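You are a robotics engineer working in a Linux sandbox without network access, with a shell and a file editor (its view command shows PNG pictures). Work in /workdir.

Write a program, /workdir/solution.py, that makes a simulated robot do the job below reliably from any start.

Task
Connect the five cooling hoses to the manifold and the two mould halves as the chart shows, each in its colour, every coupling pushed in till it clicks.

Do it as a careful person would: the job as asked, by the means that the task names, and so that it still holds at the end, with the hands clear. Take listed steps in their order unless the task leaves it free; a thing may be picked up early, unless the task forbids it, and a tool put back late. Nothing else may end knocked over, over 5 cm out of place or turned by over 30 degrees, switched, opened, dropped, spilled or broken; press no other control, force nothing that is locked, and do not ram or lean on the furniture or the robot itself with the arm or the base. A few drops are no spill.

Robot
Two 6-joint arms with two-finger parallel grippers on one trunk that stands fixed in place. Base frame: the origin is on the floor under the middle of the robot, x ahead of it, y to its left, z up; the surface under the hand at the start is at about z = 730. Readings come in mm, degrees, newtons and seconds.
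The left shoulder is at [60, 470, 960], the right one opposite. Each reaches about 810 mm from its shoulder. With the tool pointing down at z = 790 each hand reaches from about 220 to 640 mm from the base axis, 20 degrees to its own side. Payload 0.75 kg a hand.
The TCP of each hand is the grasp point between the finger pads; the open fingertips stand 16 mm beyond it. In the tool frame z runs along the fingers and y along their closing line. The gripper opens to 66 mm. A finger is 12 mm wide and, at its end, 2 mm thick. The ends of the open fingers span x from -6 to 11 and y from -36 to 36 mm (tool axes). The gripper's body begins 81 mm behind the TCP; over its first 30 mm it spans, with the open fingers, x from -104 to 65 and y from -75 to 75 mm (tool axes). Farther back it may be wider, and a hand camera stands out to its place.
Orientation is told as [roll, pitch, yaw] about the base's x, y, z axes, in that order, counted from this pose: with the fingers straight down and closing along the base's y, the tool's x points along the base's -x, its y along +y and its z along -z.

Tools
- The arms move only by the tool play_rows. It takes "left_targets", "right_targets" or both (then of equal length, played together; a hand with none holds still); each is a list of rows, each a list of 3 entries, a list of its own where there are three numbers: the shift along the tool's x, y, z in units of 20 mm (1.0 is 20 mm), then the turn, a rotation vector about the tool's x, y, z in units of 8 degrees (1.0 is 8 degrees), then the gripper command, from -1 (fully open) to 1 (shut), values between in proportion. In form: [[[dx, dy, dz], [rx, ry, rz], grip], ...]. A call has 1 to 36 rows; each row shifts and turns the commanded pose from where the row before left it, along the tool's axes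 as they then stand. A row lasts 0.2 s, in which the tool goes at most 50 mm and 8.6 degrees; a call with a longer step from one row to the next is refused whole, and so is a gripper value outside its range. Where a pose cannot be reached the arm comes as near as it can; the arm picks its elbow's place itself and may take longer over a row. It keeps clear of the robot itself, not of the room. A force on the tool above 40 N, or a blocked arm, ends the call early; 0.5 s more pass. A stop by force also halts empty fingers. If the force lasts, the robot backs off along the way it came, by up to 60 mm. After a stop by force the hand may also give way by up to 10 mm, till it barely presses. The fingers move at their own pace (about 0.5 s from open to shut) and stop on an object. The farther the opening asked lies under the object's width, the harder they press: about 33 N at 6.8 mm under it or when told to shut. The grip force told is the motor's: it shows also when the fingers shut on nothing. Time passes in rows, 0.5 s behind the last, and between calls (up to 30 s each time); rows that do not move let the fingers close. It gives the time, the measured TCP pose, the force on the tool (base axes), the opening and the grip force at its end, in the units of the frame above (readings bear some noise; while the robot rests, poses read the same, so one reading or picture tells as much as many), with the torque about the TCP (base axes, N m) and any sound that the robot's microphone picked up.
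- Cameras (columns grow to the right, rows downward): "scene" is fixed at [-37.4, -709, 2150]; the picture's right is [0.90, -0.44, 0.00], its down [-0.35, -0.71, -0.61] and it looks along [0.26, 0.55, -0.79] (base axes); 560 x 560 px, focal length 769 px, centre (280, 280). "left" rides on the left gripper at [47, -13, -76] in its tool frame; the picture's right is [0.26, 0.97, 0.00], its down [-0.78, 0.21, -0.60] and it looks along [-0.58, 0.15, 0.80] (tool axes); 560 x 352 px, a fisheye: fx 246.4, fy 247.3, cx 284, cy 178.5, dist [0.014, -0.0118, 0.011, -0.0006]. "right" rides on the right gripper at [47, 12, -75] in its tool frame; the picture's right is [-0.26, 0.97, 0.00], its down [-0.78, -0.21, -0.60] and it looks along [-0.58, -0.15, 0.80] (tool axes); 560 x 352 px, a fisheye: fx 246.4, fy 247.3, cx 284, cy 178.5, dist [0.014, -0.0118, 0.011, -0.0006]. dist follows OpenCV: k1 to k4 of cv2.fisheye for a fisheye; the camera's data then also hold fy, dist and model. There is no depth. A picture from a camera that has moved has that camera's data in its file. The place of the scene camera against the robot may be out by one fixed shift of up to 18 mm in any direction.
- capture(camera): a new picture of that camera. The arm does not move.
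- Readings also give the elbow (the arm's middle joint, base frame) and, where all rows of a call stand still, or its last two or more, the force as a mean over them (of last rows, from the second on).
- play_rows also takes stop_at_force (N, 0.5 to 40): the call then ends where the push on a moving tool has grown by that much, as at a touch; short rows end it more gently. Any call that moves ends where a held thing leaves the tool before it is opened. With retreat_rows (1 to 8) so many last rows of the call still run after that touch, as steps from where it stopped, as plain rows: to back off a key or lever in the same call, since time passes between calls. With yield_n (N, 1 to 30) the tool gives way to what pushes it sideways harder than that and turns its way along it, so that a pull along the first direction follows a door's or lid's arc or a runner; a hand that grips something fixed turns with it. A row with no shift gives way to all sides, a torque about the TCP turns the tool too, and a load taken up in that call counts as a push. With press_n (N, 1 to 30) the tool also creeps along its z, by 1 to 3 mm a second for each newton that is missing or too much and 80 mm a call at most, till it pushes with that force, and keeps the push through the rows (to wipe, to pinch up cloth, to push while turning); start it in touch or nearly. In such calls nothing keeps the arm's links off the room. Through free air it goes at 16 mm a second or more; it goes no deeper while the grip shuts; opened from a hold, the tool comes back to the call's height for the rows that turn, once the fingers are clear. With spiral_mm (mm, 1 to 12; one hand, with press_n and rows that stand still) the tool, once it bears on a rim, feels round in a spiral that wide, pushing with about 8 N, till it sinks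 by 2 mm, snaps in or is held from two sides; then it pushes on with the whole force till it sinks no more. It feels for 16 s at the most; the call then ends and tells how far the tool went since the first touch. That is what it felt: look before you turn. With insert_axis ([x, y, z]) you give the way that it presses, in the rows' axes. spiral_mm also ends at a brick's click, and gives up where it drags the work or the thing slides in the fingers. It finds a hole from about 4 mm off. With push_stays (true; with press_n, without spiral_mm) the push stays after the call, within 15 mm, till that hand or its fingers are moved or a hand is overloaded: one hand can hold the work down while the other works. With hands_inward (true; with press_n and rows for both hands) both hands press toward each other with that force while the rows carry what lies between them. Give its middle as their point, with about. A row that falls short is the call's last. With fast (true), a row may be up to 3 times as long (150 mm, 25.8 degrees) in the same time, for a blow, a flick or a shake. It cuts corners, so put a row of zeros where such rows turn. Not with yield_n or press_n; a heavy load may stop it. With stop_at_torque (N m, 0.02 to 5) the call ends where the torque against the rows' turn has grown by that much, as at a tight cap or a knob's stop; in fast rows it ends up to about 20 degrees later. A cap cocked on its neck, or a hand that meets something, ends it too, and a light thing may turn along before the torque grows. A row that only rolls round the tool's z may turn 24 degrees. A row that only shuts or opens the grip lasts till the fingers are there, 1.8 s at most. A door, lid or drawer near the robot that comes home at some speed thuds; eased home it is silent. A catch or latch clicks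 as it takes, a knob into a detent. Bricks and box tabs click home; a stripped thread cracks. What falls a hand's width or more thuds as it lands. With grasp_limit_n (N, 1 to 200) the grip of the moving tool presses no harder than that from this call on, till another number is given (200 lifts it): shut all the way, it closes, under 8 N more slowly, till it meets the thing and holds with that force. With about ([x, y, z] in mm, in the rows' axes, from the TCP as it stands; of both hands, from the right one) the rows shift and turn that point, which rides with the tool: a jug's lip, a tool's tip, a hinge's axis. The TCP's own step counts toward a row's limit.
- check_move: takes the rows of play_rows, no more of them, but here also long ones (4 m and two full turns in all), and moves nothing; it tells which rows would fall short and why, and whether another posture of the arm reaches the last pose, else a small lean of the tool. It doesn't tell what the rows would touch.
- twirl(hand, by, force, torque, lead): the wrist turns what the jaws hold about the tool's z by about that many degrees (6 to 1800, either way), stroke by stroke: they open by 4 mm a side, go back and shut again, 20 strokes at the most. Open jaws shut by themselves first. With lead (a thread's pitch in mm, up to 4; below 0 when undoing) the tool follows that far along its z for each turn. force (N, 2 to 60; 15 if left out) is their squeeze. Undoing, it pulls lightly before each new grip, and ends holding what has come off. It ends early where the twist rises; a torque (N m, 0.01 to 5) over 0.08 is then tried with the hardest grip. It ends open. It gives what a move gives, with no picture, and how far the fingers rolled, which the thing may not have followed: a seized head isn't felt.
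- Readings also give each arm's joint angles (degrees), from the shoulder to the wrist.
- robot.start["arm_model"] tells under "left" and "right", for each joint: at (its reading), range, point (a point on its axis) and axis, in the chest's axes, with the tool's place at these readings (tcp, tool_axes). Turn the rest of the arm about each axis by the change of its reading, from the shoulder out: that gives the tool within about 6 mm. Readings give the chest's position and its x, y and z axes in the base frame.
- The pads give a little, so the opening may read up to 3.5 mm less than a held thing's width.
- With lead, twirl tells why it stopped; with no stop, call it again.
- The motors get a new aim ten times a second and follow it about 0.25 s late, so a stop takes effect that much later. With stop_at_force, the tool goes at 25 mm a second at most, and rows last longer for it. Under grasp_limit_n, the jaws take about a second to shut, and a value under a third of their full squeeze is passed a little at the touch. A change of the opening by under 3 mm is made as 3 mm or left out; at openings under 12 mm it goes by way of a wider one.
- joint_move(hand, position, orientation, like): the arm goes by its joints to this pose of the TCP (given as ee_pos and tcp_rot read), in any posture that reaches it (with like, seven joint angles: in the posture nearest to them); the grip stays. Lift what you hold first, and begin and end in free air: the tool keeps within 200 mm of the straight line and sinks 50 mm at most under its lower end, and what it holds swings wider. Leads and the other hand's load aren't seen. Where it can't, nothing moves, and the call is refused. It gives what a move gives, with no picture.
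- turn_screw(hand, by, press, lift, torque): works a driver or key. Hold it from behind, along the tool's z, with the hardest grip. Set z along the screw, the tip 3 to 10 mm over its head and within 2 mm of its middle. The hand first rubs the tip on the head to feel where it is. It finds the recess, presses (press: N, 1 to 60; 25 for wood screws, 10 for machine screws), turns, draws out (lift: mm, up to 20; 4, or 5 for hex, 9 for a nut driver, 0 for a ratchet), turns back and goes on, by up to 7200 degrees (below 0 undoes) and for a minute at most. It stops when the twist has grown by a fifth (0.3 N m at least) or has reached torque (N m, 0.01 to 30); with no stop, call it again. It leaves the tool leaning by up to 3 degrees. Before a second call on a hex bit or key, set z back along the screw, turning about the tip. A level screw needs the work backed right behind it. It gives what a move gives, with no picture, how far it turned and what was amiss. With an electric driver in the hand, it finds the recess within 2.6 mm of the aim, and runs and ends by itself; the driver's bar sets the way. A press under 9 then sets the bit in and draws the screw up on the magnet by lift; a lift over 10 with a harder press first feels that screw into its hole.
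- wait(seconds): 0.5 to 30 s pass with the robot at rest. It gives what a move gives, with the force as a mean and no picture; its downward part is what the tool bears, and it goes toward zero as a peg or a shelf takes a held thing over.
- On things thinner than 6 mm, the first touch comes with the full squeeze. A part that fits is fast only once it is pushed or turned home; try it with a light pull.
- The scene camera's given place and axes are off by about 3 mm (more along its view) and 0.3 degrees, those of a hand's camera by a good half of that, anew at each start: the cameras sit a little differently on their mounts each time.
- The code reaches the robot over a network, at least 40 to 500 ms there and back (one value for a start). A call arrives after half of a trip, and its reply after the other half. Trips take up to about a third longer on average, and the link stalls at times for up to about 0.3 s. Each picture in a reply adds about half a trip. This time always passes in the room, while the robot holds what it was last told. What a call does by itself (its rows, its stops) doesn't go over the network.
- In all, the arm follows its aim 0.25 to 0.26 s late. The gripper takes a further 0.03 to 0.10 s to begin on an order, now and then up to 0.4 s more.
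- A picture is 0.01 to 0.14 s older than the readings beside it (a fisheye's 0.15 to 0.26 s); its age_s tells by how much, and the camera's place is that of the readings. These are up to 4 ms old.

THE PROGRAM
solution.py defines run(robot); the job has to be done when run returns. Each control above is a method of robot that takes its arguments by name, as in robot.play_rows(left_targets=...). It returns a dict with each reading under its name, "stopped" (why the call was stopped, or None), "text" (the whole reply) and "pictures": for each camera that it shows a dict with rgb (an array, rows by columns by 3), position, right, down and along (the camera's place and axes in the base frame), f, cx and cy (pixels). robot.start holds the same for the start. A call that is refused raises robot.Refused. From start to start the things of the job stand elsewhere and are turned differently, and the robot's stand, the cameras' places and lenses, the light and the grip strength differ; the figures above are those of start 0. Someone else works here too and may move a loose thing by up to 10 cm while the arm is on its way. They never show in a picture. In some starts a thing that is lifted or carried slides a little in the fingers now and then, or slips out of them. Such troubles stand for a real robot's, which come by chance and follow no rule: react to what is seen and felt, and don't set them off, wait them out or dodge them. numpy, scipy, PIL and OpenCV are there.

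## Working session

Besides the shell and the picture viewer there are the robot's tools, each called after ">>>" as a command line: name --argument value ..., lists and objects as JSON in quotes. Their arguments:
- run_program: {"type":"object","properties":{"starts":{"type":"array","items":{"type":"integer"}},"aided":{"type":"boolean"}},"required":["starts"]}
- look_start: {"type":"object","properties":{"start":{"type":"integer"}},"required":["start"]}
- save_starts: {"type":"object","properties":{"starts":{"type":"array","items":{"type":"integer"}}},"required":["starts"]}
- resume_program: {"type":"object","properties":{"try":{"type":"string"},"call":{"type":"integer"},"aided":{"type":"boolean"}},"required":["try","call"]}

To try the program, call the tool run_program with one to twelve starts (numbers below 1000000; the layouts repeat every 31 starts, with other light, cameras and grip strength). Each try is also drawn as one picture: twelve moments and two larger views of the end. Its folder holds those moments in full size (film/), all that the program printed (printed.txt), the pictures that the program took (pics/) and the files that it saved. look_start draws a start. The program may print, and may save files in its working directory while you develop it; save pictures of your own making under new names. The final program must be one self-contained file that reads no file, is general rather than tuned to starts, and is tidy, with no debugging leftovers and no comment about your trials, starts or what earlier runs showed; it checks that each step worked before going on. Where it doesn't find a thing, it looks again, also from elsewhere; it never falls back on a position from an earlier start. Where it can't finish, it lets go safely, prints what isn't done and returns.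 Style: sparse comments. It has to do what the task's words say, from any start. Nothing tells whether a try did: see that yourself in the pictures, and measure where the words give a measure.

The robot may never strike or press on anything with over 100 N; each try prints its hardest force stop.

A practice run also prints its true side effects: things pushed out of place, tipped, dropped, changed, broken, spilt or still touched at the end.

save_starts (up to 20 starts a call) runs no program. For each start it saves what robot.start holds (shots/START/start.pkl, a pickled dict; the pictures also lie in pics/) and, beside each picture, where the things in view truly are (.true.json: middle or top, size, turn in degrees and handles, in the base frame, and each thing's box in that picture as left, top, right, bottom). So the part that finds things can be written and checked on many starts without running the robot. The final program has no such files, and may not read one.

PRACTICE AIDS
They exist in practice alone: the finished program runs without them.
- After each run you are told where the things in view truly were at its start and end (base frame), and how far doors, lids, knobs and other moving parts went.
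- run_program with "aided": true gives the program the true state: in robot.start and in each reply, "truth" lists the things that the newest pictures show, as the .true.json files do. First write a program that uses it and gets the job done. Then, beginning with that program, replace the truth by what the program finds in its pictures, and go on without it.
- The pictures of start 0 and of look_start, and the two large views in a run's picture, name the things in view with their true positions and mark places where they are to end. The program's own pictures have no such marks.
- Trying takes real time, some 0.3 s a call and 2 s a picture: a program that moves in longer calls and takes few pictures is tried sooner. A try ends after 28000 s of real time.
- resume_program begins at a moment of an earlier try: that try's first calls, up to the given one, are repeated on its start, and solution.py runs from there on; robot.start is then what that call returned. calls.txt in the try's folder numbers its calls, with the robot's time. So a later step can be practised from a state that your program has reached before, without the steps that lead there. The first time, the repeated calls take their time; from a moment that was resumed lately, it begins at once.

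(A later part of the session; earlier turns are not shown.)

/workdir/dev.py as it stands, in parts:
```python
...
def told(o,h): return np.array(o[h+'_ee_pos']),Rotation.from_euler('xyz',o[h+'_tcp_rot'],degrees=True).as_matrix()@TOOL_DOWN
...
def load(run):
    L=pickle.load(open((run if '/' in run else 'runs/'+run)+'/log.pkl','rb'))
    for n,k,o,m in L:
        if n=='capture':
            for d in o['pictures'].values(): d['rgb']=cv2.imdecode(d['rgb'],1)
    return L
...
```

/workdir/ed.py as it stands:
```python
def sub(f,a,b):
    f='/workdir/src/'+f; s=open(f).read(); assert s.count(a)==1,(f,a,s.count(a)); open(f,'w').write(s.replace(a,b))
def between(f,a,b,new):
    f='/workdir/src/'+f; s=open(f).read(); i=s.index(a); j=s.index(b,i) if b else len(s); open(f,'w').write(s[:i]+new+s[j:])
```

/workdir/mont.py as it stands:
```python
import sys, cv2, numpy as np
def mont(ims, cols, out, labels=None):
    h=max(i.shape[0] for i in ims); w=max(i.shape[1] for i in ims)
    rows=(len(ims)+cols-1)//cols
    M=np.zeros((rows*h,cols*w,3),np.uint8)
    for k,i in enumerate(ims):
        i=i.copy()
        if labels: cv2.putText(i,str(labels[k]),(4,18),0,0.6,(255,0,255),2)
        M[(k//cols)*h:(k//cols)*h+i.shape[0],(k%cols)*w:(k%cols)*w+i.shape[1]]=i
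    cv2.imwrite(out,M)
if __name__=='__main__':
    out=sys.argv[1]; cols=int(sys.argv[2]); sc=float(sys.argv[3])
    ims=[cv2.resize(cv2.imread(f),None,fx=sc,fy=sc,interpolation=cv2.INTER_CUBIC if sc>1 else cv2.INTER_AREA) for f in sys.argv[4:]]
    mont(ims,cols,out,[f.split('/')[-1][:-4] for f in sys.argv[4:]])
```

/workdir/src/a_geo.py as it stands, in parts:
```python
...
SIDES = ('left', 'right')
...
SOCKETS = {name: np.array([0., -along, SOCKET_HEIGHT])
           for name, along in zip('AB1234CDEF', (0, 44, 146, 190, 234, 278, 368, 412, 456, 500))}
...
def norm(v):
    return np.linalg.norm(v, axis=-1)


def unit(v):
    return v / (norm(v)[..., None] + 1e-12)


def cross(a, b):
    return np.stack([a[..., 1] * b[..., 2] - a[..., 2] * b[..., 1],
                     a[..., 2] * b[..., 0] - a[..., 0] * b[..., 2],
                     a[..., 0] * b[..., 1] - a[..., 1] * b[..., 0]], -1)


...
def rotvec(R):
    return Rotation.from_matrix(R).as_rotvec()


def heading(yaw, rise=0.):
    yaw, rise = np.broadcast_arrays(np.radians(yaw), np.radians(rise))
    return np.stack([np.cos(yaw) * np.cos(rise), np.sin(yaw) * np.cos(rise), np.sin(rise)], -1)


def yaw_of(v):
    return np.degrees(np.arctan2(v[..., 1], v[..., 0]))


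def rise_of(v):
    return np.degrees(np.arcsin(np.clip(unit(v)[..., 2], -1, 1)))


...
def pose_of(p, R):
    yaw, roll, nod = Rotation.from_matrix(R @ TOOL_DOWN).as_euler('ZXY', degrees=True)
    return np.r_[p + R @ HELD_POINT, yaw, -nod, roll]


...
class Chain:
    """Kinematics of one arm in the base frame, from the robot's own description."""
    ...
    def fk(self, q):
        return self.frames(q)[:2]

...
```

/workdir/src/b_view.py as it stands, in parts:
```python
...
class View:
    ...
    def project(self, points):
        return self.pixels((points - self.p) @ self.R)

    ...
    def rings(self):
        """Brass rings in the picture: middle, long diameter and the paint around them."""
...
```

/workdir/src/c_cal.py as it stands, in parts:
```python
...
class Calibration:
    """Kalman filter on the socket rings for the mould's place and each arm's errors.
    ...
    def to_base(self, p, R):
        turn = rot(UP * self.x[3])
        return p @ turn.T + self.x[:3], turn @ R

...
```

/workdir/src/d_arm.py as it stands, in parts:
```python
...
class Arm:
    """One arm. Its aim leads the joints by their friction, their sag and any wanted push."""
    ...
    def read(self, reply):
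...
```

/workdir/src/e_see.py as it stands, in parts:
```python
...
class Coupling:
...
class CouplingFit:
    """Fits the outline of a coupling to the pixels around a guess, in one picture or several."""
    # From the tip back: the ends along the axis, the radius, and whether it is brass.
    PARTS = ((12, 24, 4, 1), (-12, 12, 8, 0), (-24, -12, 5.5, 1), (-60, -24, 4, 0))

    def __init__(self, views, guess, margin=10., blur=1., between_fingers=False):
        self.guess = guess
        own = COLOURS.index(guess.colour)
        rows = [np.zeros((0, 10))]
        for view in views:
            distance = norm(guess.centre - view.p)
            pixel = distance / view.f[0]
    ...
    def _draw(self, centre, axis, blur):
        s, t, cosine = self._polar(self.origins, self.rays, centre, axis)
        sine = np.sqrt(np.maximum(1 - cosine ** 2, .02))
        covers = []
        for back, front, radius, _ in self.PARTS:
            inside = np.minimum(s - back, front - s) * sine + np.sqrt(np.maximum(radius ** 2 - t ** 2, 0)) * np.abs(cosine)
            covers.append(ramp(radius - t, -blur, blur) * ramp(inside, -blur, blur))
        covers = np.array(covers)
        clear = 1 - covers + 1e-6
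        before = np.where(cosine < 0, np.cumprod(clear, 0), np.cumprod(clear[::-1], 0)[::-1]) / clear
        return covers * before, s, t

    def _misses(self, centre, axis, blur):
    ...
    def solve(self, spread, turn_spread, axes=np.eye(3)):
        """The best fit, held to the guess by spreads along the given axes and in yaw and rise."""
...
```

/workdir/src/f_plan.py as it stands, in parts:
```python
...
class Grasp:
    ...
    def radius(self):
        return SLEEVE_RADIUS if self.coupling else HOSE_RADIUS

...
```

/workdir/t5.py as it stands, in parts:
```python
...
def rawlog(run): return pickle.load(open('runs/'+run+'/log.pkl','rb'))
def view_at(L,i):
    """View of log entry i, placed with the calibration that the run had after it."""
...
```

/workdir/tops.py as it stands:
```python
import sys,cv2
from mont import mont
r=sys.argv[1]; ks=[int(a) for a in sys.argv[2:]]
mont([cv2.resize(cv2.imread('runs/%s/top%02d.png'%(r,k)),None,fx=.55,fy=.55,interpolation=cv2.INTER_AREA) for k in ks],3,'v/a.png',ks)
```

```bash
cd /workdir && cat > t8.py <<'E'
exec(open('t5.py').read().split("if __name__")[0])
ims=[]
for run in ('015_start7','015_start22','015_start0'):
    L=rawlog(run); n=0; colour=None; seen=set()
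    ls=open('runs/%s/out.txt'%run).readlines()
    for l,nx in zip(ls,ls[1:]):
        w=l.split()
        if len(w)>2 and w[1]=='PLUG': colour=w[2]
        if len(w)>2 and w[1]=='hover' and w[2]!='hose' and 'down' in nx and colour not in seen:
            seen.add(colour)
            x=[float(x) for x in re.findall(r'-?\d+\.?\d*',l)]; v=view_at(L,int(w[0]))
            c=np.int32(v.project(np.array(x[1:4])))
            ims.append(cv2.resize(v.rgb[max(c[1]-55,0):,max(c[0]-45,0):,::-1][:100,:90],None,fx=4,fy=4,interpolation=cv2.INTER_CUBIC))
    print(run,[e[2]['left_finger_force'] for e in L if e[0]=='play_rows' and e[2]['left_finger_force']>20][:3],[e[2]['right_finger_force'] for e in L if e[0]=='play_rows' and e[2]['right_finger_force']>20][:3])
    st=L[0][2]; cal=Calibration({h:Chain(st['arm_model'][h],np.array(st['chest position'])) for h in SIDES})
    for i,e in enumerate(L):
        if e[0]=='play_rows' and e[2]['stopped'] and 'blocked' in e[2]['stopped']:
            side='left' if 'left' in e[2]['stopped'] else 'right'; a=Arm(side,cal,e[2]); p,R=a.chain.fk(e[3]['arms'][side]['aim']); p0,R0=a.chain.fk(L[i-1][3]['arms'][side]['aim'])
            print('   blocked',i,side,p-a.told[0],'%.1f deg'%np.degrees(norm(rotvec(R.T@a.told[1]))),np.degrees(e[3]['arms'][side]['aim']-a.q),'before',p0-a.told[0],e[2][side+'_contact_force'],L[i-1][2].get(side+'_contact_force'))
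mont(ims,5,'v/a.png')
E
python3 t8.py
```

```text
015_start7 [33.3, 33.3, 32.9] [33.0, 32.5, 32.9]
   blocked 367 left [78.5 54.9 16.9] 8.1 deg [-7.6 -0.7 -0.5 -1.4 -2.4 -0.1] before [66.5 42.3 17.9] [-6.6, 9.0, 0.1] [-29.7, 16.3, 3.9]
   blocked 496 right [ 71.6 -49.3  22.4] 8.2 deg [-7.7 -0.2 -3.1 -2.2 -0.5  0.7] before [ 62.4 -42.   19.1] [0.7, 0.6, -0.7] [-26.5, -5.7, -0.9]
   blocked 1126 left [67.7 50.6 23.4] 7.5 deg [-7.8 -0.8 -2.  -4.5 -1.7  0.3] before [61.9 45.9 21. ] [0.0, 0.1, 0.0] [-31.3, 5.5, 1.3]
   blocked 1255 left [67.1 44.6 21.7] 7.8 deg [-7.4 -0.4 -2.5 -4.  -2.1  0.8] before [60.9 39.9 19.3] [0.3, -0.9, -0.5] [-33.5, 8.5, 0.8]
   blocked 1311 left [67.5 45.3 23.8] 7.7 deg [-7.5 -0.6 -2.4 -3.9 -2.   0.5] before [61.3 40.5 21.4] [0.1, 0.4, -0.5] [-29.6, 4.0, 0.5]
015_start22 [33.0, 33.2, 32.9] [33.0, 33.2, 33.4]
   blocked 701 left [ -41.  -147.    30.6] 20.5 deg [ 10.    5.6 -12.8  19.4  -6.2 -17.8] before [-81.7 144.6 -50.5] [2.4, 3.3, 2.0] [-1.4, 0.3, 4.6]
015_start0 [32.6, 32.4, 33.0] [32.8, 33.1, 32.9]
   blocked 431 right [ 73.1 -49.9  21.4] 8.7 deg [-7.8 -0.2 -2.6 -2.5 -1.9  0.9] before [ 64.7 -40.8  29.1] [0.1, -0.5, 0.1] [-23.4, -0.7, -3.8]
   blocked 491 right [ 66.7 -48.9  21.8] 7.3 deg [-7.6 -0.6 -2.3 -1.4 -0.4 -0.3] before [ 57.5 -41.7  18.6] [1.6, -0.2, -1.7] [-22.9, -1.1, 0.9]
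   blocked 542 left [72.7 50.3 21.4] 8.5 deg [-7.4 -0.8 -1.1 -0.9 -2.   0.5] before [64.9 41.4 22.7] [-1.6, 2.7, 1.4] [-28.4, 13.3, 2.3]
   blocked 618 left [77.  53.5 16.5] 8.3 deg [-7.7  0.1 -2.3 -1.8 -1.2  0.5] before [67.4 46.4 14.2] [-1.9, 2.1, 0.5] [-27.4, 11.2, 0.9]
```

View /workdir/v/a.png

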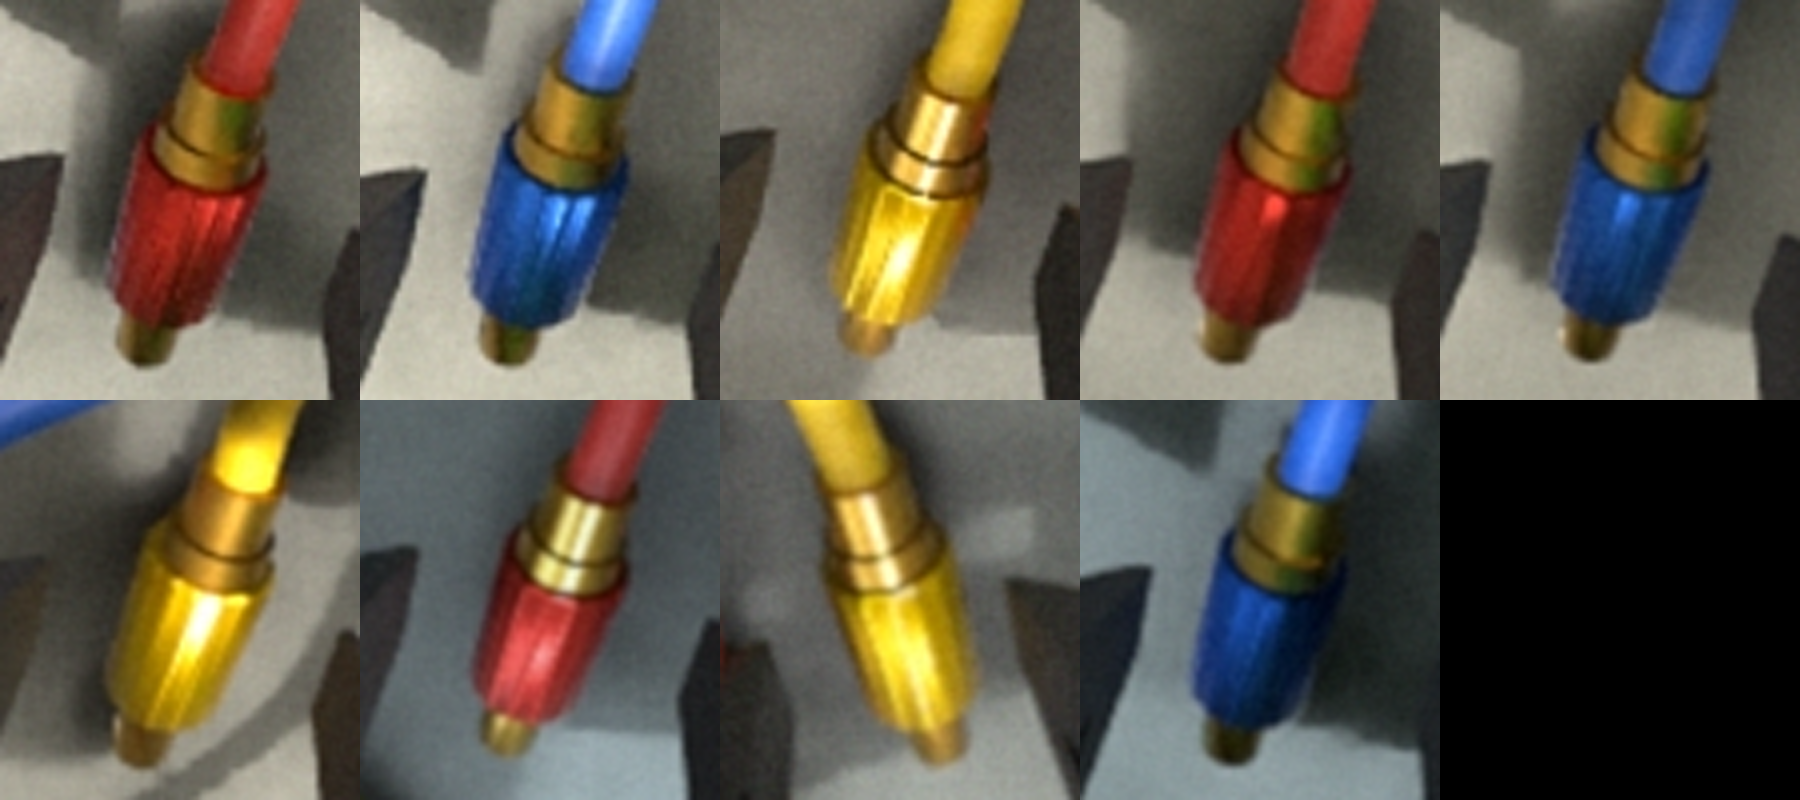

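```bash
cd /workdir && cat > t9.py <<'E'
exec(open('t5.py').read().split("if __name__")[0])
from scipy.optimize import least_squares
class F2(CouplingFit):
    def _misses(self, centre, axis, blur):
        shown = self._draw(centre, axis, blur)[0]
        drawn = np.c_[shown[1] + shown[4], shown[0] + shown[2] + shown[3]] @ self.mix
        return ((drawn - self.seen) * np.sqrt(self.weight)[:, None]).ravel()
    def match(s,c,a): return 1
fits=[]
for run in ('015_start7','015_start22','015_start0','015_start15'):
    L=rawlog(run); colour=None; n=0
    ls=open('runs/%s/out.txt'%run).readlines()
    for l,nx in zip(ls,ls[1:]):
        w=l.split()
        if len(w)>2 and w[1]=='PLUG': colour=w[2]
        if len(w)>2 and w[1]=='SHIFT': colour=None
        if colour and len(w)>2 and w[1]=='hover' and w[2]!='hose' and 'down' in nx and 'tilt 90' in l and n<9:
            x=[float(x) for x in re.findall(r'-?\d+\.?\d*',l)]; v=view_at(L,int(w[0])); n+=1
            if x[3]>10: continue
            g=Coupling(colour,np.array(x[1:4]),heading(x[7])); fits.append((run,F2([v],g,blur=.6,margin=4)))
def parts(p): return ((p[0],24,p[1],1),(p[2],p[0],p[3],0),(p[4],p[2],p[5],1),(p[6],p[4],p[7],1),(-60,p[6],p[8],0))
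p=np.array([12,4,-12,8,-16,6.7,-24,5.5,4.])
for it in range(4):
    F2.PARTS=parts(p); S=[f.solve([3,3,1],[5,.1]) for r,f in fits]
    def res(p):
        F2.PARTS=parts(p); return np.concatenate([f._misses(s.centre,s.axis,f.blur) for (r,f),s in zip(fits,S) if s.colour!='yellow'])
    o=least_squares(res,p,diff_step=.02,max_nfev=8); p=o.x; print(np.round(p,2).tolist(),o.cost)
for pp in (p,np.array([12,4,-12,8,-16,6.7,-24,5.5,4.]),np.array([12,4,-12,8,-16,5.5,-24,5.5,4.])):
    F2.PARTS=parts(pp); out={}
    for r,f in fits: out.setdefault((r[4:],f.guess.colour),[]).append(rise_of(f.solve([3,3,.3],[5,10]).axis))
    print(pp); [print('  ',k,np.array(v)) for k,v in out.items()]
E
time python3 t9.py
```

```text
[12.31, 4.25, -11.92, 7.8, -15.79, 6.39, -24.06, 5.03, 4.01] 375.41074291432824
[12.19, 4.19, -11.95, 7.77, -15.83, 6.36, -24.06, 5.02, 3.99] 370.40285538365305
[12.11, 4.16, -12.01, 7.76, -15.88, 6.35, -24.11, 5.01, 3.99] 368.5812469733585
[12.04, 4.14, -12.07, 7.76, -15.94, 6.35, -24.16, 5.01, 3.99] 367.3281276556657
[ 12.    4.1 -12.1   7.8 -15.9   6.4 -24.2   5.    4. ]
   ('start7', 'red') [-0.8  0.3  1. ]
   ('start7', 'blue') [0.7 0.8 0.4]
   ('start7', 'yellow') [ 1.1  1.5 -2.3]
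   ('start22', 'red') [-0.5 -0.3  1.   1.1]
   ('start22', 'blue') [0.3 0.9 0.7]
   ('start0', 'red') [0.7 1.4 0.4]
   ('start0', 'yellow') [0.2 0.1 1.2 0.2 0.5 0.1]
   ('start15', 'blue') [ 0.4 -0.2 -0.1]
   ('start15', 'yellow') [1.5]
   ('start15', 'red') [-0.6  0.3  0.   0.9]
[ 12.    4.  -12.    8.  -16.    6.7 -24.    5.5   4. ]
   ('start7', 'red') [-0.4  0.7  1.5]
   ('start7', 'blue') [1.2 1.1 0.8]
   ('start7', 'yellow') [ 0.2  0.2 -4.2]
   ('start22', 'red') [-0.1  0.1  1.7  1.8]
   ('start22', 'blue') [0.8 1.2 1.1]
   ('start0', 'red') [1. 2. 1.]
   ('start0', 'yellow') [-0.7 -0.9 -0.  -0.9 -0.5 -1. ]
   ('start15', 'blue') [0.8 0.2 0.2]
   ('start15', 'yellow') [0.7]
   ('start15', 'red') [-0.2  0.7  0.7  1.6]
[ 12.    4.  -12.    8.  -16.    5.5 -24.    5.5   4. ]
   ('start7', 'red') [-1.5 -0.2  0.5]
   ('start7', 'blue') [ 0.4  0.3 -0. ]
   ('start7', 'yellow') [ 0.9  1.  -3.8]
   ('start22', 'red') [-1.  -0.7  0.8  1.1]
   ('start22', 'blue') [0.1 0.5 0.4]
   ('start0', 'red') [0.1 1.1 0.4]
   ('start0', 'yellow') [ 0.6 -0.2  1.2 -0.   0.7 -0.6]
   ('start15', 'blue') [-0.1 -0.3 -0.6]
   ('start15', 'yellow') [1.3]
   ('start15', 'red') [-1.3 -0.2 -0.6  0.7]
real	0m26.281s
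user	0m32.513s
sys	0m0.831s
```

```bash
cd /workdir && python3 - <<'E'
from ed import *
sub('e_see.py',"PARTS = ((12, 24, 4, 1), (-12, 12, 8, 0), (-24, -12, 5.5, 1), (-60, -24, 4, 0))","PARTS = ((12, 24, 4.1), (-12, 12, 7.8), (-16, -12, 6.4), (-24, -16, 5), (-60, -24, 4))")
sub('e_see.py',"# From the tip back: the ends along the axis, the radius, and whether it is brass.","# Tip, sleeve, collar, ferrule and hose: their ends along the axis and their radius.")
sub('e_see.py',"for back, front, radius, _ in self.PARTS","for back, front, radius in self.PARTS")
sub('e_see.py',"""        return covers * before, s, t
""","""        tip, sleeve, collar, ferrule, hose = covers * before
        return (tip, sleeve, collar + ferrule, hose), s, t
""")
E
grep -h seated runs/015_start0/out.txt | tail -3; grep -h seated runs/015_start22/out.txt | sed -n '8p;12p'; grep -h seated runs/015_start7/out.txt | sed -n '5p;12p'
cat > t7.py <<'E'
exec(open('t5.py').read().split("if __name__")[0])
D=pickle.load(open('/tmp/held.pkl','rb')); last=None; E=[]
for n,d in enumerate(D):
    key=(d['run'],d['socket'],tuple(d['taken']))
    cnt=cnt+1 if key==last else 0; last=key
    if cnt>1 or d['socket'] in '1234': continue
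    v=view_at(d['L'],2); p,R=v.tool
    g=p+R@d['taken']; gb=v.cal.to_base(g,R)[0]
    cs=[t for t in v.truth if t['name']==d['colour']+' hose coupling']
    if not cs: continue
    t=min(cs,key=lambda t:norm(t['centre']-gb))
    if norm(t['centre']-gb)>25: continue
    guess=Coupling(d['colour'],g,heading(yaw_of(R@heading(180,d['pitch'])),t['tilt']-90))
    f=CouplingFit([v],guess,blur=.6,between_fingers=True,margin=4).solve([4,1.5,4],[1,.3],R)
    x=v.cal.x; O=np.array([round((x[0]-511)/50)*50+507,round((x[1]-372)/50)*50+372,775-46.])
    e=f.centre-(np.array(t['centre'])-O); s=unit(f.centre-v.p); u=unit(cross(s,R[:,1])); w=cross(u,s)
    print(d['run'][4:],d['call'],d['colour'],d['socket'],v.side,'tilt',t['tilt'],'est-true',e,'sight/up/side',np.array([s,u,w])@e,'taken',d['taken'],'fit',(f.centre-p)@R,'roll %.0f'%pose_of(p,R)[5], s)
    if d['colour']!='yellow': E.append(np.r_[e,np.array([s,u,w])@e])
print(np.mean(E,0),np.std(E,0))
E
python3 t7.py
```

```text
1172    seated A [-13.1   0.7   0.8] 0.16 1 [-13.5   0.4   0.5] 0.37 B [-13.4   0.4   0.7] 0.44 3 [-14.4   2.4   2.5] 0.37 2 [-13.5   1.1  -0.1] 0.34 C [-13.    0.7  -0.2] 0.24 F [-13.2   0.3  -0.4] 0.32 D [-12.7   1.1   1. ] 0.68 E [-11.5  -0.3  -0.2] 0.50
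1202    seated A [-13.1   0.9   0.6] 0.16 1 [-13.9  -0.1   1.2] 0.26 B [-13.1   0.5   0.6] 0.45 3 [-14.6   2.2   2.4] 0.37 2 [-13.6   1.1   0.2] 0.42 C [-12.9   0.6  -0.1] 0.23 F [-13.1   0.7  -0.2] 0.34 D [-12.8   1.1   1. ] 0.67 E [-11.6  -0.5   0.2] 0.51
1292    seated A [-13.1   0.7   0.8] 0.15 1 [-13.9   0.1   1.7] 0.29 B [-13.3   0.4   0.6] 0.47 3 [-14.1   1.9   1.7] 0.43 2 [-13.5   1.   -0.3] 0.41 C [-12.7   0.5  -0.5] 0.22 4 [-14.2   0.1  -0.1] 0.60 F [-13.    0.3  -0.7] 0.35 D [-12.5   0.9   0.5] 0.70 E [-11.5  -0.5  -0.3] 0.53
630    seated A [-13.    0.2   1. ] 0.14 B [-14.3  -0.4   0.2] 0.60 3 [-14.4  -0.2   0.1] 0.44 4 [-13.7   0.2  -0.1] 0.51 F [-11.1  -1.3  -0.7] 0.79
772    seated A [-13.8   1.2   0.1] 0.20 B [-14.1  -0.5   0.1] 0.57 3 [-15.2   0.7   1.2] 0.45 4 [-14.3   0.8   0.4] 0.54 F [-11.4  -0.7  -0.6] 0.76
272    seated A [-14.6  -1.1   1.6] 0.16 1 [-17.5  -0.2   2.6] 0.48 B [-15.5  -1.    2.6] 0.40 3 [-16.    1.2   3.1] 0.47
611    seated A [-14.5  -0.5   1. ] 0.14 1 [-17.5  -0.1   1.9] 0.54 B [-15.3  -0.7   1.4] 0.43 3 [-16.5   2.6   4. ] 0.48
start0 151 red B left tilt 90 est-true [ 0.6  0.7 -2.4] sight/up/side [ 2.1 -1.4  0.4] taken [-3.8 -0.  18.3] fit [-3.3  0.2 16.2] roll 1 [ 0.7  0.1 -0.7]
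start0 153 red B left tilt 90 est-true [ 0.   0.1 -2. ] sight/up/side [ 1.4 -1.5 -0. ] taken [-3.8 -0.  18.3] fit [-2.8  0.2 15.3] roll -1 [ 0.8  0.1 -0.7]
start0 252 red B left tilt 90 est-true [-0.3  0.1 -1.8] sight/up/side [ 1.  -1.6  0. ] taken [-3.8 -0.  16.3] fit [-2.7  0.5 14.2] roll -0 [ 0.8  0.1 -0.6]
start0 254 red B left tilt 90 est-true [-0.3  0.3 -1.8] sight/up/side [ 1.  -1.6  0.2] taken [-3.8 -0.  16.3] fit [-2.5  0.3 13.7] roll 0 [ 0.8  0.1 -0.6]
start0 318 yellow E right tilt 89 est-true [-1.7 -0.9 -0.2] sight/up/side [-1.2 -1.1 -1.1] taken [-3.8  0.  15. ] fit [-3.2  0.5 15.8] roll 16 [ 0.7  0.1 -0.7]
start0 320 yellow E right tilt 90 est-true [-1.6  0.4  0.1] sight/up/side [-1.2 -1.   0.2] taken [-3.8  0.  15. ] fit [-3.2  0.8 15.4] roll 16 [ 0.7  0.1 -0.7]
start0 404 yellow D right tilt 89 est-true [-1.7 -0.1 -0.4] sight/up/side [-1.  -1.4 -0.3] taken [-3.8  0.  17.1] fit [-3.3  0.8 14.7] roll 24 [ 0.7  0.2 -0.6]
start0 406 yellow D right tilt 89 est-true [-2.4 -0.7  1. ] sight/up/side [-2.5 -0.7 -0.5] taken [-3.8  0.  17.1] fit [-2.7  1.1 12.9] roll 24 [ 0.8  0.2 -0.6]
start0 464 yellow D right tilt 91 est-true [-1.9 -0.2  0.2] sight/up/side [-1.6 -0.9 -0.3] taken [-3.6  0.  16.2] fit [-1.9  1.  13.8] roll 16 [ 0.8  0.1 -0.6]
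start0 466 yellow D right tilt 91 est-true [-2.2 -0.1  0.8] sight/up/side [-2.3 -0.7 -0.2] taken [-3.6  0.  16.2] fit [-2.   1.3 12.6] roll 16 [ 0.8  0.1 -0.6]
start0 524 yellow D left tilt 89 est-true [-2.5  0.1  1. ] sight/up/side [-2.5 -0.9 -0.1] taken [-3.8 -0.  17. ] fit [-4.1  0.1 14.6] roll -32 [ 0.8 -0.2 -0.6]
start0 526 yellow D left tilt 89 est-true [-3.2  0.3  0.8] sight/up/side [-3.  -1.5  0.3] taken [-3.8 -0.  17. ] fit [-3.7  0.2 14.4] roll -32 [ 0.8 -0.2 -0.6]
start0 599 yellow D left tilt 89 est-true [-2.1 -0.   1.3] sight/up/side [-2.3 -0.5 -0.5] taken [-3.8 -0.  16.9] fit [-4.   0.5 16.6] roll -32 [ 0.8 -0.2 -0.6]
start0 601 yellow D left tilt 89 est-true [-2.3  0.3  1.1] sight/up/side [-2.4 -0.7  0. ] taken [-3.8 -0.  16.9] fit [-3.9  0.3 16.1] roll -32 [ 0.8 -0.2 -0.6]
start0 651 yellow D right tilt 90 est-true [-3.3 -0.7  1.9] sight/up/side [-3.8 -0.3 -0.6] taken [-3.6  0.  16. ] fit [-1.6  1.  11.4] roll 16 [ 0.8  0.1 -0.6]
start0 653 yellow D right tilt 91 est-true [-2.7 -0.5  1.4] sight/up/side [-3.  -0.3 -0.4] taken [-3.6  0.  16. ] fit [-1.8  1.2 12.5] roll 16 [ 0.8  0.1 -0.6]
start0 720 blue A left tilt 90 est-true [-0.   1.1 -1.6] sight/up/side [ 1.2 -1.4  0.7] taken [-3.8  0.  16.5] fit [-2.3  0.6 14.1] roll 8 [ 0.8  0.2 -0.6]
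start0 722 blue A left tilt 90 est-true [-0.5  0.8 -2. ] sight/up/side [ 1.  -1.9  0.4] taken [-3.8  0.  16.5] fit [-1.8  0.5 13.8] roll 7 [ 0.8  0.2 -0.6]
start0 935 blue C right tilt 90 est-true [-0.9 -0.3 -0.6] sight/up/side [-0.3 -0.9 -0.6] taken [-3.8  0.  14.6] fit [-4.8  0.6 15.2] roll 24 [ 0.8  0.2 -0.6]
start0 937 blue C right tilt 91 est-true [-1.7  0.3  0.1] sight/up/side [-1.3 -1.1  0.2] taken [-3.8  0.  14.6] fit [-4.4  0.7 14.8] roll 24 [ 0.8  0.2 -0.6]
start0 1143 red F right tilt 90 est-true [-1.5 -0.9 -1.1] sight/up/side [-0.3 -1.8 -1. ] taken [-3.8  0.  16.4] fit [-3.1  0.3 15.7] roll -0 [ 0.7 -0.1 -0.7]
start0 1145 red F right tilt 91 est-true [-1.4 -1.  -0.3] sight/up/side [-0.8 -1.1 -1. ] taken [-3.8  0.  16.4] fit [-2.9  0.2 15.6] roll 0 [ 0.7 -0.1 -0.7]
start7 38 red B left tilt 91 est-true [-2.6  0.8 -0.3] sight/up/side [-1.7 -1.9  1. ] taken [-3.8 -0.  15.7] fit [-2.1 -0.  13.1] roll 0 [ 0.8  0.1 -0.6]
start7 40 red B left tilt 91 est-true [-2.5  0.6  0.5] sight/up/side [-2.1 -1.2  0.9] taken [-3.8 -0.  15.7] fit [-1.9  0.1 12.7] roll -0 [ 0.8  0.1 -0.6]
start7 158 blue A left tilt 90 est-true [-1.8 -0.6 -1.4] sight/up/side [-0.5 -2.2 -0.5] taken [-3.8  0.  16.2] fit [-2.2  0.2 13.9] roll -0 [ 0.7  0.1 -0.7]
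start7 160 blue A left tilt 90 est-true [-1.6 -0.  -0.2] sight/up/side [-1.1 -1.2  0.1] taken [-3.8  0.  16.2] fit [-2.2  0.3 13.8] roll -0 [ 0.7  0.1 -0.7]
start7 330 yellow E left tilt 92 est-true [-4.  -1.1  2.4] sight/up/side [-4.2 -1.5 -1.8] taken [-3.8 -0.  15.6] fit [-2.1 -1.  10.8] roll -32 [ 0.8 -0.2 -0.6]
start7 332 yellow E left tilt 90 est-true [-3.9 -1.5  2.8] sight/up/side [-4.3 -1.3 -2.2] taken [-3.8 -0.  15.6] fit [-2.  -0.7 10.5] roll -32 [ 0.8 -0.2 -0.6]
start7 396 yellow E right tilt 89 est-true [-4.4 -1.5  2.6] sight/up/side [-5.1 -0.6 -1.3] taken [-3.8 -0.  13.6] fit [-2.6 -0.5 12.6] roll 16 [ 0.8  0.1 -0.7]
start7 398 yellow E right tilt 89 est-true [-7.6 -1.9  4.3] sight/up/side [-8.7 -1.4 -1.5] taken [-3.8 -0.  13.6] fit [-0.7 -0.1  9. ] roll 16 [ 0.8  0.1 -0.7]
start7 468 yellow D right tilt 91 est-true [-5.6 -0.6  3.4] sight/up/side [-6.5 -0.8  0. ] taken [-7.5  0.  15.7] fit [-7.4  0.3 10.2] roll 24 [ 0.8  0.1 -0.6]
start7 470 yellow D right tilt 91 est-true [-5.6 -0.9  3.3] sight/up/side [-6.5 -0.8 -0.1] taken [-7.5  0.  15.7] fit [-7.   0.4 10.1] roll 24 [ 0.8  0.2 -0.6]
start7 529 yellow D right tilt 90 est-true [-4.8 -0.6  2.3] sight/up/side [-5.3 -1.2 -0.2] taken [-3.8  0.  14.9] fit [-3.8  0.3  8.7] roll 24 [ 0.8  0.1 -0.6]
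start7 531 yellow D right tilt 90 est-true [-4.7 -1.2  2.1] sight/up/side [-5.1 -1.1 -0.8] taken [-3.8  0.  14.9] fit [-4.3  0.2  9.2] roll 24 [ 0.8  0.2 -0.6]
start7 754 red F right tilt 92 est-true [-2.4 -1.7  0.1] sight/up/side [-1.8 -1.3 -1.9] taken [-3.8  0.  18.9] fit [-3.1 -1.  15. ] roll 8 [ 0.8 -0.  -0.7]
start7 756 red F right tilt 92 est-true [-2.7 -0.4  0.7] sight/up/side [-2.6 -1.2 -0.5] taken [-3.8  0.  18.9] fit [-3.1 -0.9 14.7] roll 8 [ 0.8  0.  -0.7]
start15 84 blue A left tilt 91 est-true [ 0.6  0.8 -1.2] sight/up/side [ 1.3 -0.6  0.5] taken [-3.8 -0.  16.4] fit [-4.6 -0.3 13.9] roll 8 [ 0.8  0.2 -0.6]
start15 86 blue A left tilt 90 est-true [-1.5  0.6 -1.2] sight/up/side [-0.2 -1.9  0.5] taken [-3.8 -0.  16.4] fit [-4.1 -0.3 13.2] roll 8 [ 0.8  0.2 -0.6]
start15 307 yellow E left tilt 88 est-true [-4.7 -1.3  2. ] sight/up/side [-4.4 -2.3 -1.6] taken [-3.8  0.  16.6] fit [-4.6 -0.1 14.1] roll -32 [ 0.8 -0.2 -0.6]
start15 309 yellow E left tilt 88 est-true [-4.1 -0.9  2.1] sight/up/side [-4.1 -1.7 -1.4] taken [-3.8  0.  16.6] fit [-4.4 -0.2 14.1] roll -32 [ 0.8 -0.2 -0.6]
start15 448 red B left tilt 119 est-true [-1.7  0.  -1.6] sight/up/side [-0.4 -2.3  0.1] taken [-3.8  0.  15.7] fit [-6.2  0.4  7.5] roll -0 [ 0.8  0.1 -0.6]
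start15 575 red B left tilt 91 est-true [-1.3  0.2 -1.3] sight/up/side [-0.1 -1.8  0.2] taken [-3.8 -0.  16.3] fit [-5.1  0.  14. ] roll -0 [ 0.8  0.1 -0.6]
start15 577 red B left tilt 91 est-true [-0.4  0.8 -1.7] sight/up/side [ 0.9 -1.5  0.7] taken [-3.8 -0.  16.3] fit [-5.4  0.3 14.1] roll -0 [ 0.8  0.1 -0.6]
start15 1041 red F right tilt 89 est-true [-0.8 -0.2 -1.3] sight/up/side [ 0.3 -1.5 -0.3] taken [-3.8 -0.  17.1] fit [-4.5 -1.  17.1] roll 8 [ 0.8 -0.  -0.7]
start15 1043 red F right tilt 90 est-true [-1.2 -1.  -1.1] sight/up/side [-0.2 -1.5 -1.1] taken [-3.8 -0.  17.1] fit [-4.8 -1.1 16.9] roll 8 [ 0.8 -0.  -0.6]
start22 67 red B left tilt 90 est-true [ 0.8  1.  -2. ] sight/up/side [ 2.  -1.   0.8] taken [-3.8 -0.  16.8] fit [-4.8 -2.4 16.9] roll -0 [ 0.8  0.1 -0.6]
start22 69 red B left tilt 90 est-true [ 1.   0.2 -1.6] sight/up/side [ 1.8 -0.6 -0. ] taken [-3.8 -0.  16.8] fit [-4.8 -2.7 16.6] roll -0 [ 0.8  0.1 -0.6]
start22 165 red F right tilt 94 est-true [-0.7 -1.4 -1. ] sight/up/side [ 0.3 -1.2 -1.4] taken [-3.8  0.  15.7] fit [-5.6  0.  14.4] roll -0 [ 0.8 -0.1 -0.6]
start22 167 red F right tilt 93 est-true [-1.4 -1.7 -0.5] sight/up/side [-0.6 -1.3 -1.8] taken [-3.8  0.  15.7] fit [-5.4  0.  14. ] roll 0 [ 0.8 -0.1 -0.6]
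start22 296 red F right tilt 90 est-true [-1.3 -0.3 -1.4] sight/up/side [-0.1 -1.9 -0.3] taken [-3.8  0.  15.1] fit [-4.   0.  16.2] roll -0 [ 0.8 -0.1 -0.6]
start22 298 red F right tilt 90 est-true [-0.9 -0.6 -1.1] sight/up/side [ 0.1 -1.4 -0.6] taken [-3.8  0.  15.1] fit [-4.  -0.  16.3] roll 0 [ 0.8 -0.1 -0.7]
start22 565 blue A left tilt 95 est-true [ 0.4  1.1 -1.7] sight/up/side [ 1.6 -1.2  0.7] taken [-3.8 -0.  17.2] fit [-4.7 -1.7 15.1] roll 8 [ 0.8  0.2 -0.6]
start22 567 blue A left tilt 94 est-true [ 0.5  1.1 -0.8] sight/up/side [ 1.1 -0.4  0.9] taken [-3.8 -0.  17.2] fit [-4.  -1.6 14.7] roll 8 [ 0.8  0.2 -0.6]
start22 1360 blue C left tilt 82 est-true [ 0.9 -1.8 -2.5] sight/up/side [ 2.5 -1.7 -0.9] taken [-3.8 -0.  17.3] fit [-3.7 -0.4 17. ] roll -24 [ 0.7 -0.2 -0.7]
start22 1362 blue C left tilt 80 est-true [ 1.7 -0.3 -3.6] sight/up/side [ 3.7 -1.4  0.6] taken [-3.8 -0.  17.3] fit [-3.7  0.  17.5] roll -24 [ 0.7 -0.1 -0.7]
start7 51 red B left tilt 92 est-true [-2.1  0.4 -0.2] sight/up/side [-1.4 -1.6  0.5] taken [-3.6  0.4 15.6] fit [-0.9  0.  12. ] roll -0 [ 0.8  0.1 -0.6]
start7 61 red B left tilt 92 est-true [-1.4 -0.2 -0.2] sight/up/side [-0.9 -1.1 -0.1] taken [-3.6  0.4 15.6] fit [-1.   0.2 12.5] roll -0 [ 0.7  0.1 -0.7]
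start7 50 red B left tilt 105 est-true [-2.   0.7 -0.7] sight/up/side [-1.  -1.8  0.8] taken [-3.6  0.4 15.6] fit [-2.1 -0.1 10.7] roll -0 [ 0.8  0.1 -0.6]
start7 60 red B left tilt 105 est-true [-2.1  0.7 -0.6] sight/up/side [-1.1 -1.8  0.9] taken [-3.6  0.4 15.6] fit [-2.1  0.  10.9] roll -0 [ 0.8  0.1 -0.6]
[-0.9  0.  -1.1  0.1 -1.4 -0. ] [1.1 0.8 0.9 1.4 0.4 0.8]
```

```bash
cd /workdir && cat > t7.py <<'E'
exec(open('t5.py').read().split("if __name__")[0])
D=pickle.load(open('/tmp/held.pkl','rb')); last=None; E={}; ims=[]
for n,d in enumerate(D):
    key=(d['run'],d['socket'],tuple(d['taken']))
    cnt=cnt+1 if key==last else 0; last=key
    if cnt>3: continue
    v=view_at(d['L'],2); p,R=v.tool
    u=v.project(SOCKETS[d['socket']]); rs=[r for r in v.rings() if norm(r[0]-u)<8]
    E.setdefault((d['socket'],v.side),[]).append((rs[0][0]-u) if rs else None)
    if not rs and cnt<2:
        im=v.rgb[...,::-1].copy(); cs,_=cv2.findContours(v.free.astype(np.uint8),cv2.RETR_LIST,cv2.CHAIN_APPROX_NONE); cv2.drawContours(im,cs,-1,(0,255,0),1)
        c=np.int32(u); ims.append(cv2.resize(im[c[1]-70:,c[0]-50:][:110,:100],None,fx=2,fy=2))
for k,e in sorted(E.items()):
    g=[x for x in e if x is not None]; print(k,len(g),len(e),np.mean(g,0),np.std(g,0))
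mont(ims[:40],8,'v/a.png')
E
python3 t7.py
```

```text
('1', 'left') 20 24 [0. 0.] [0.1 0. ]
('2', 'left') 6 10 [0. 0.] [0.1 0.1]
('3', 'left') 8 8 [-0.1 -0. ] [0.1 0.1]
('4', 'left') 26 30 [ 0. -0.] [0.1 0.1]
('A', 'left') 14 14 [-0. -0.] [0.1 0.2]
('B', 'left') 21 25 [ 0. -0.] [0.1 0.1]
('C', 'left') 1 4 [0.  0.1] [0. 0.]
('C', 'right') 2 4 [-0.   0.1] [0.1 0.1]
('D', 'left') 0 8 nan nan
('D', 'right') 11 19 [0.  0.1] [0.1 0.1]
('E', 'left') 1 8 [0. 0.] [0. 0.]
('E', 'right') 3 8 [-0.2  0.1] [0.1 0. ]
('F', 'right') 13 14 [-0.1  0. ] [0.2 0.1]
numpy/_core/fromnumeric.py:3860: RuntimeWarning: Mean of empty slice.
  return _methods._mean(a, axis=axis, dtype=dtype,
numpy/_core/_methods.py:144: RuntimeWarning: invalid value encountered in scalar divide
  ret = ret.dtype.type(ret / rcount)
numpy/_core/_methods.py:222: RuntimeWarning: Degrees of freedom <= 0 for slice
  ret = _var(a, axis=axis, dtype=dtype, out=out, ddof=ddof,
numpy/_core/_methods.py:180: RuntimeWarning: invalid value encountered in divide
  arrmean = um.true_divide(arrmean, div, out=arrmean,
numpy/_core/_methods.py:214: RuntimeWarning: invalid value encountered in scalar divide
  ret = ret.dtype.type(ret / rcount)
```

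View /workdir/v/a.png

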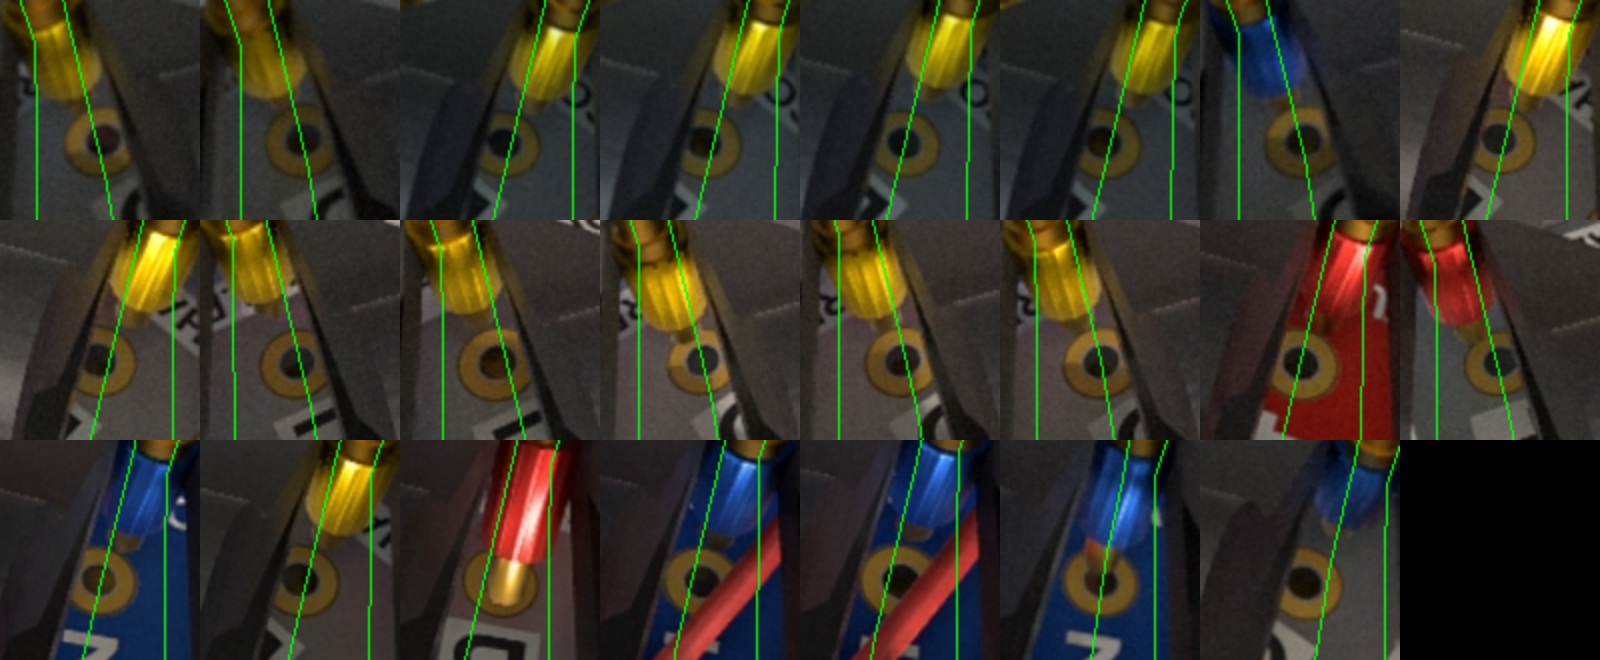

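```bash
cd /workdir && python3 tops.py 015_start7 1 2 3 4 5 6 7 8 9 10 11 12 && cp v/a.png v/b.png; python3 tops.py 015_start0 1 2 3 4 6 7 12 13 14 15 16 17 18 19 20; grep -E "PLUG|SHIFT|SETBACK" runs/015_start7/out.txt | head -16 | cut -c1-130; ls shots/3 shots/3/pics; python3 -c "
import json;print(json.load(open('/workdir/shots/3/pics/000_scene.true.json')))" | cut -c1-1500
```

```text
26 PLUG red B left [-119.    -5.9    7.7   87.5   20.8    0. ] 30.0 cpu 14
90 PLUG red 3 left [-157.8 -404.9    7.7  -79.4   20.6    0. ] 25.0 cpu 29
145 PLUG blue A left [-188.9   13.1    7.7   86.5   20.2    0. ] 30.0 cpu 41
197 PLUG blue 1 left [-208.  -346.9    7.7  -89.4   20.3    0. ] 21.0 cpu 56
250 PLUG red F right [ -33.4 -480.7   10.7  -89.9   20.5   20. ] 30.0 cpu 72
258 SETBACK the fingers came down on something
272 PLUG blue 2 left [-225.7  -20.5    7.6   89.3   18.3    0. ] 30.0 cpu 86
301 SETBACK the coupling fell out of the socket
315 PLUG yellow E left [ -88.3 -368.1    7.8  -91.6   22.4    0. ] 30.0 cpu 100
367 SETBACK stopped in row 2 (left hand): the arm was blocked; the commanded pose is now the measured one
383 PLUG yellow E right [-109.6 -556.7    7.7  -72.8   20.     0. ] 30.0 cpu 113
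437 SETBACK stopped in row 2 (right hand): the force on the tool passed its limit at 47 N (the readings are from after the stop); 
455 PLUG yellow D right [-207.5 -283.2    8.1  103.2   28.     0. ] 25.0 cpu 124
496 SETBACK stopped in row 2 (right hand): the arm was blocked; the commanded pose is now the measured one
514 PLUG yellow D right [-174.3 -296.5    7.8   82.4   22.     0. ] 30.0 cpu 133
557 SETBACK stopped in row 3 (right hand): the force on the tool passed its limit at 47 N (the readings are from after the stop); 
shots/3:
pics
start.pkl

shots/3/pics:
000_left.json
000_left.png
000_left.true.json
000_right.json
000_right.png
000_right.true.json
000_scene.json
000_scene.png
000_scene.true.json
{'time_s': 0.0, 'things': [{'name': 'blue hose', 'centre': [303.0, 173.0, 734.0], 'corners': [[302.0, -37.0, 738.0], [307.0, 383.0, 738.0], [307.0, 383.0, 738.0], [302.0, -37.0, 738.0]], 'top_z': 738.0, 'box': [143, 335, 387, 359]}, {'name': 'blue hose coupling', 'centre': [307.0, 407.0, 738.0], 'size': [16.0, 16.0, 48.0], 'yaw': 179.0, 'tilt': 90, 'foot_top_z': [728.0, 748.0], 'box': [114, 330, 144, 341]}, {'name': 'blue hose coupling', 'centre': [301.0, -61.0, 738.0], 'size': [16.0, 16.0, 48.0], 'yaw': -1.0, 'tilt': 90, 'foot_top_z': [728.0, 748.0], 'box': [387, 352, 417, 363]}, {'name': 'blue hose', 'centre': [321.0, 102.0, 734.0], 'corners': [[328.0, 312.0, 738.0], [328.0, 312.0, 738.0], [317.0, -108.0, 738.0], [317.0, -108.0, 738.0]], 'top_z': 738.0, 'box': [186, 326, 430, 352]}, {'name': 'blue hose coupling', 'centre': [329.0, 336.0, 738.0], 'size': [16.0, 16.0, 48.0], 'yaw': 178.0, 'tilt': 90, 'foot_top_z': [728.0, 748.0], 'box': [157, 321, 187, 331]}, {'name': 'blue hose coupling', 'centre': [316.0, -132.0, 738.0], 'size': [16.0, 16.0, 48.0], 'yaw': -1.0, 'tilt':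 90, 'foot_top_z': [728.0, 748.0], 'box': [428, 346, 459, 357]}, {'name': 'red hose', 'centre': [345.0, 168.0, 735.0], 'corners': [[349.0, -42.0, 738.0], [345.0, 378.0, 738.0], [345.0, 378.0, 738.0], [349.0, -42.0, 738.0]], 'top_z': 738.0, 'box': [149, 314, 391, 332]}, {'name': 'red hose coupling', 'centre': [345.0, 402.0, 738.0], 'size': [16.0, 16.0, 48.0], 'yaw': -180.0, 'tilt': 90, 'foot_top_z': [728.0, 748
```

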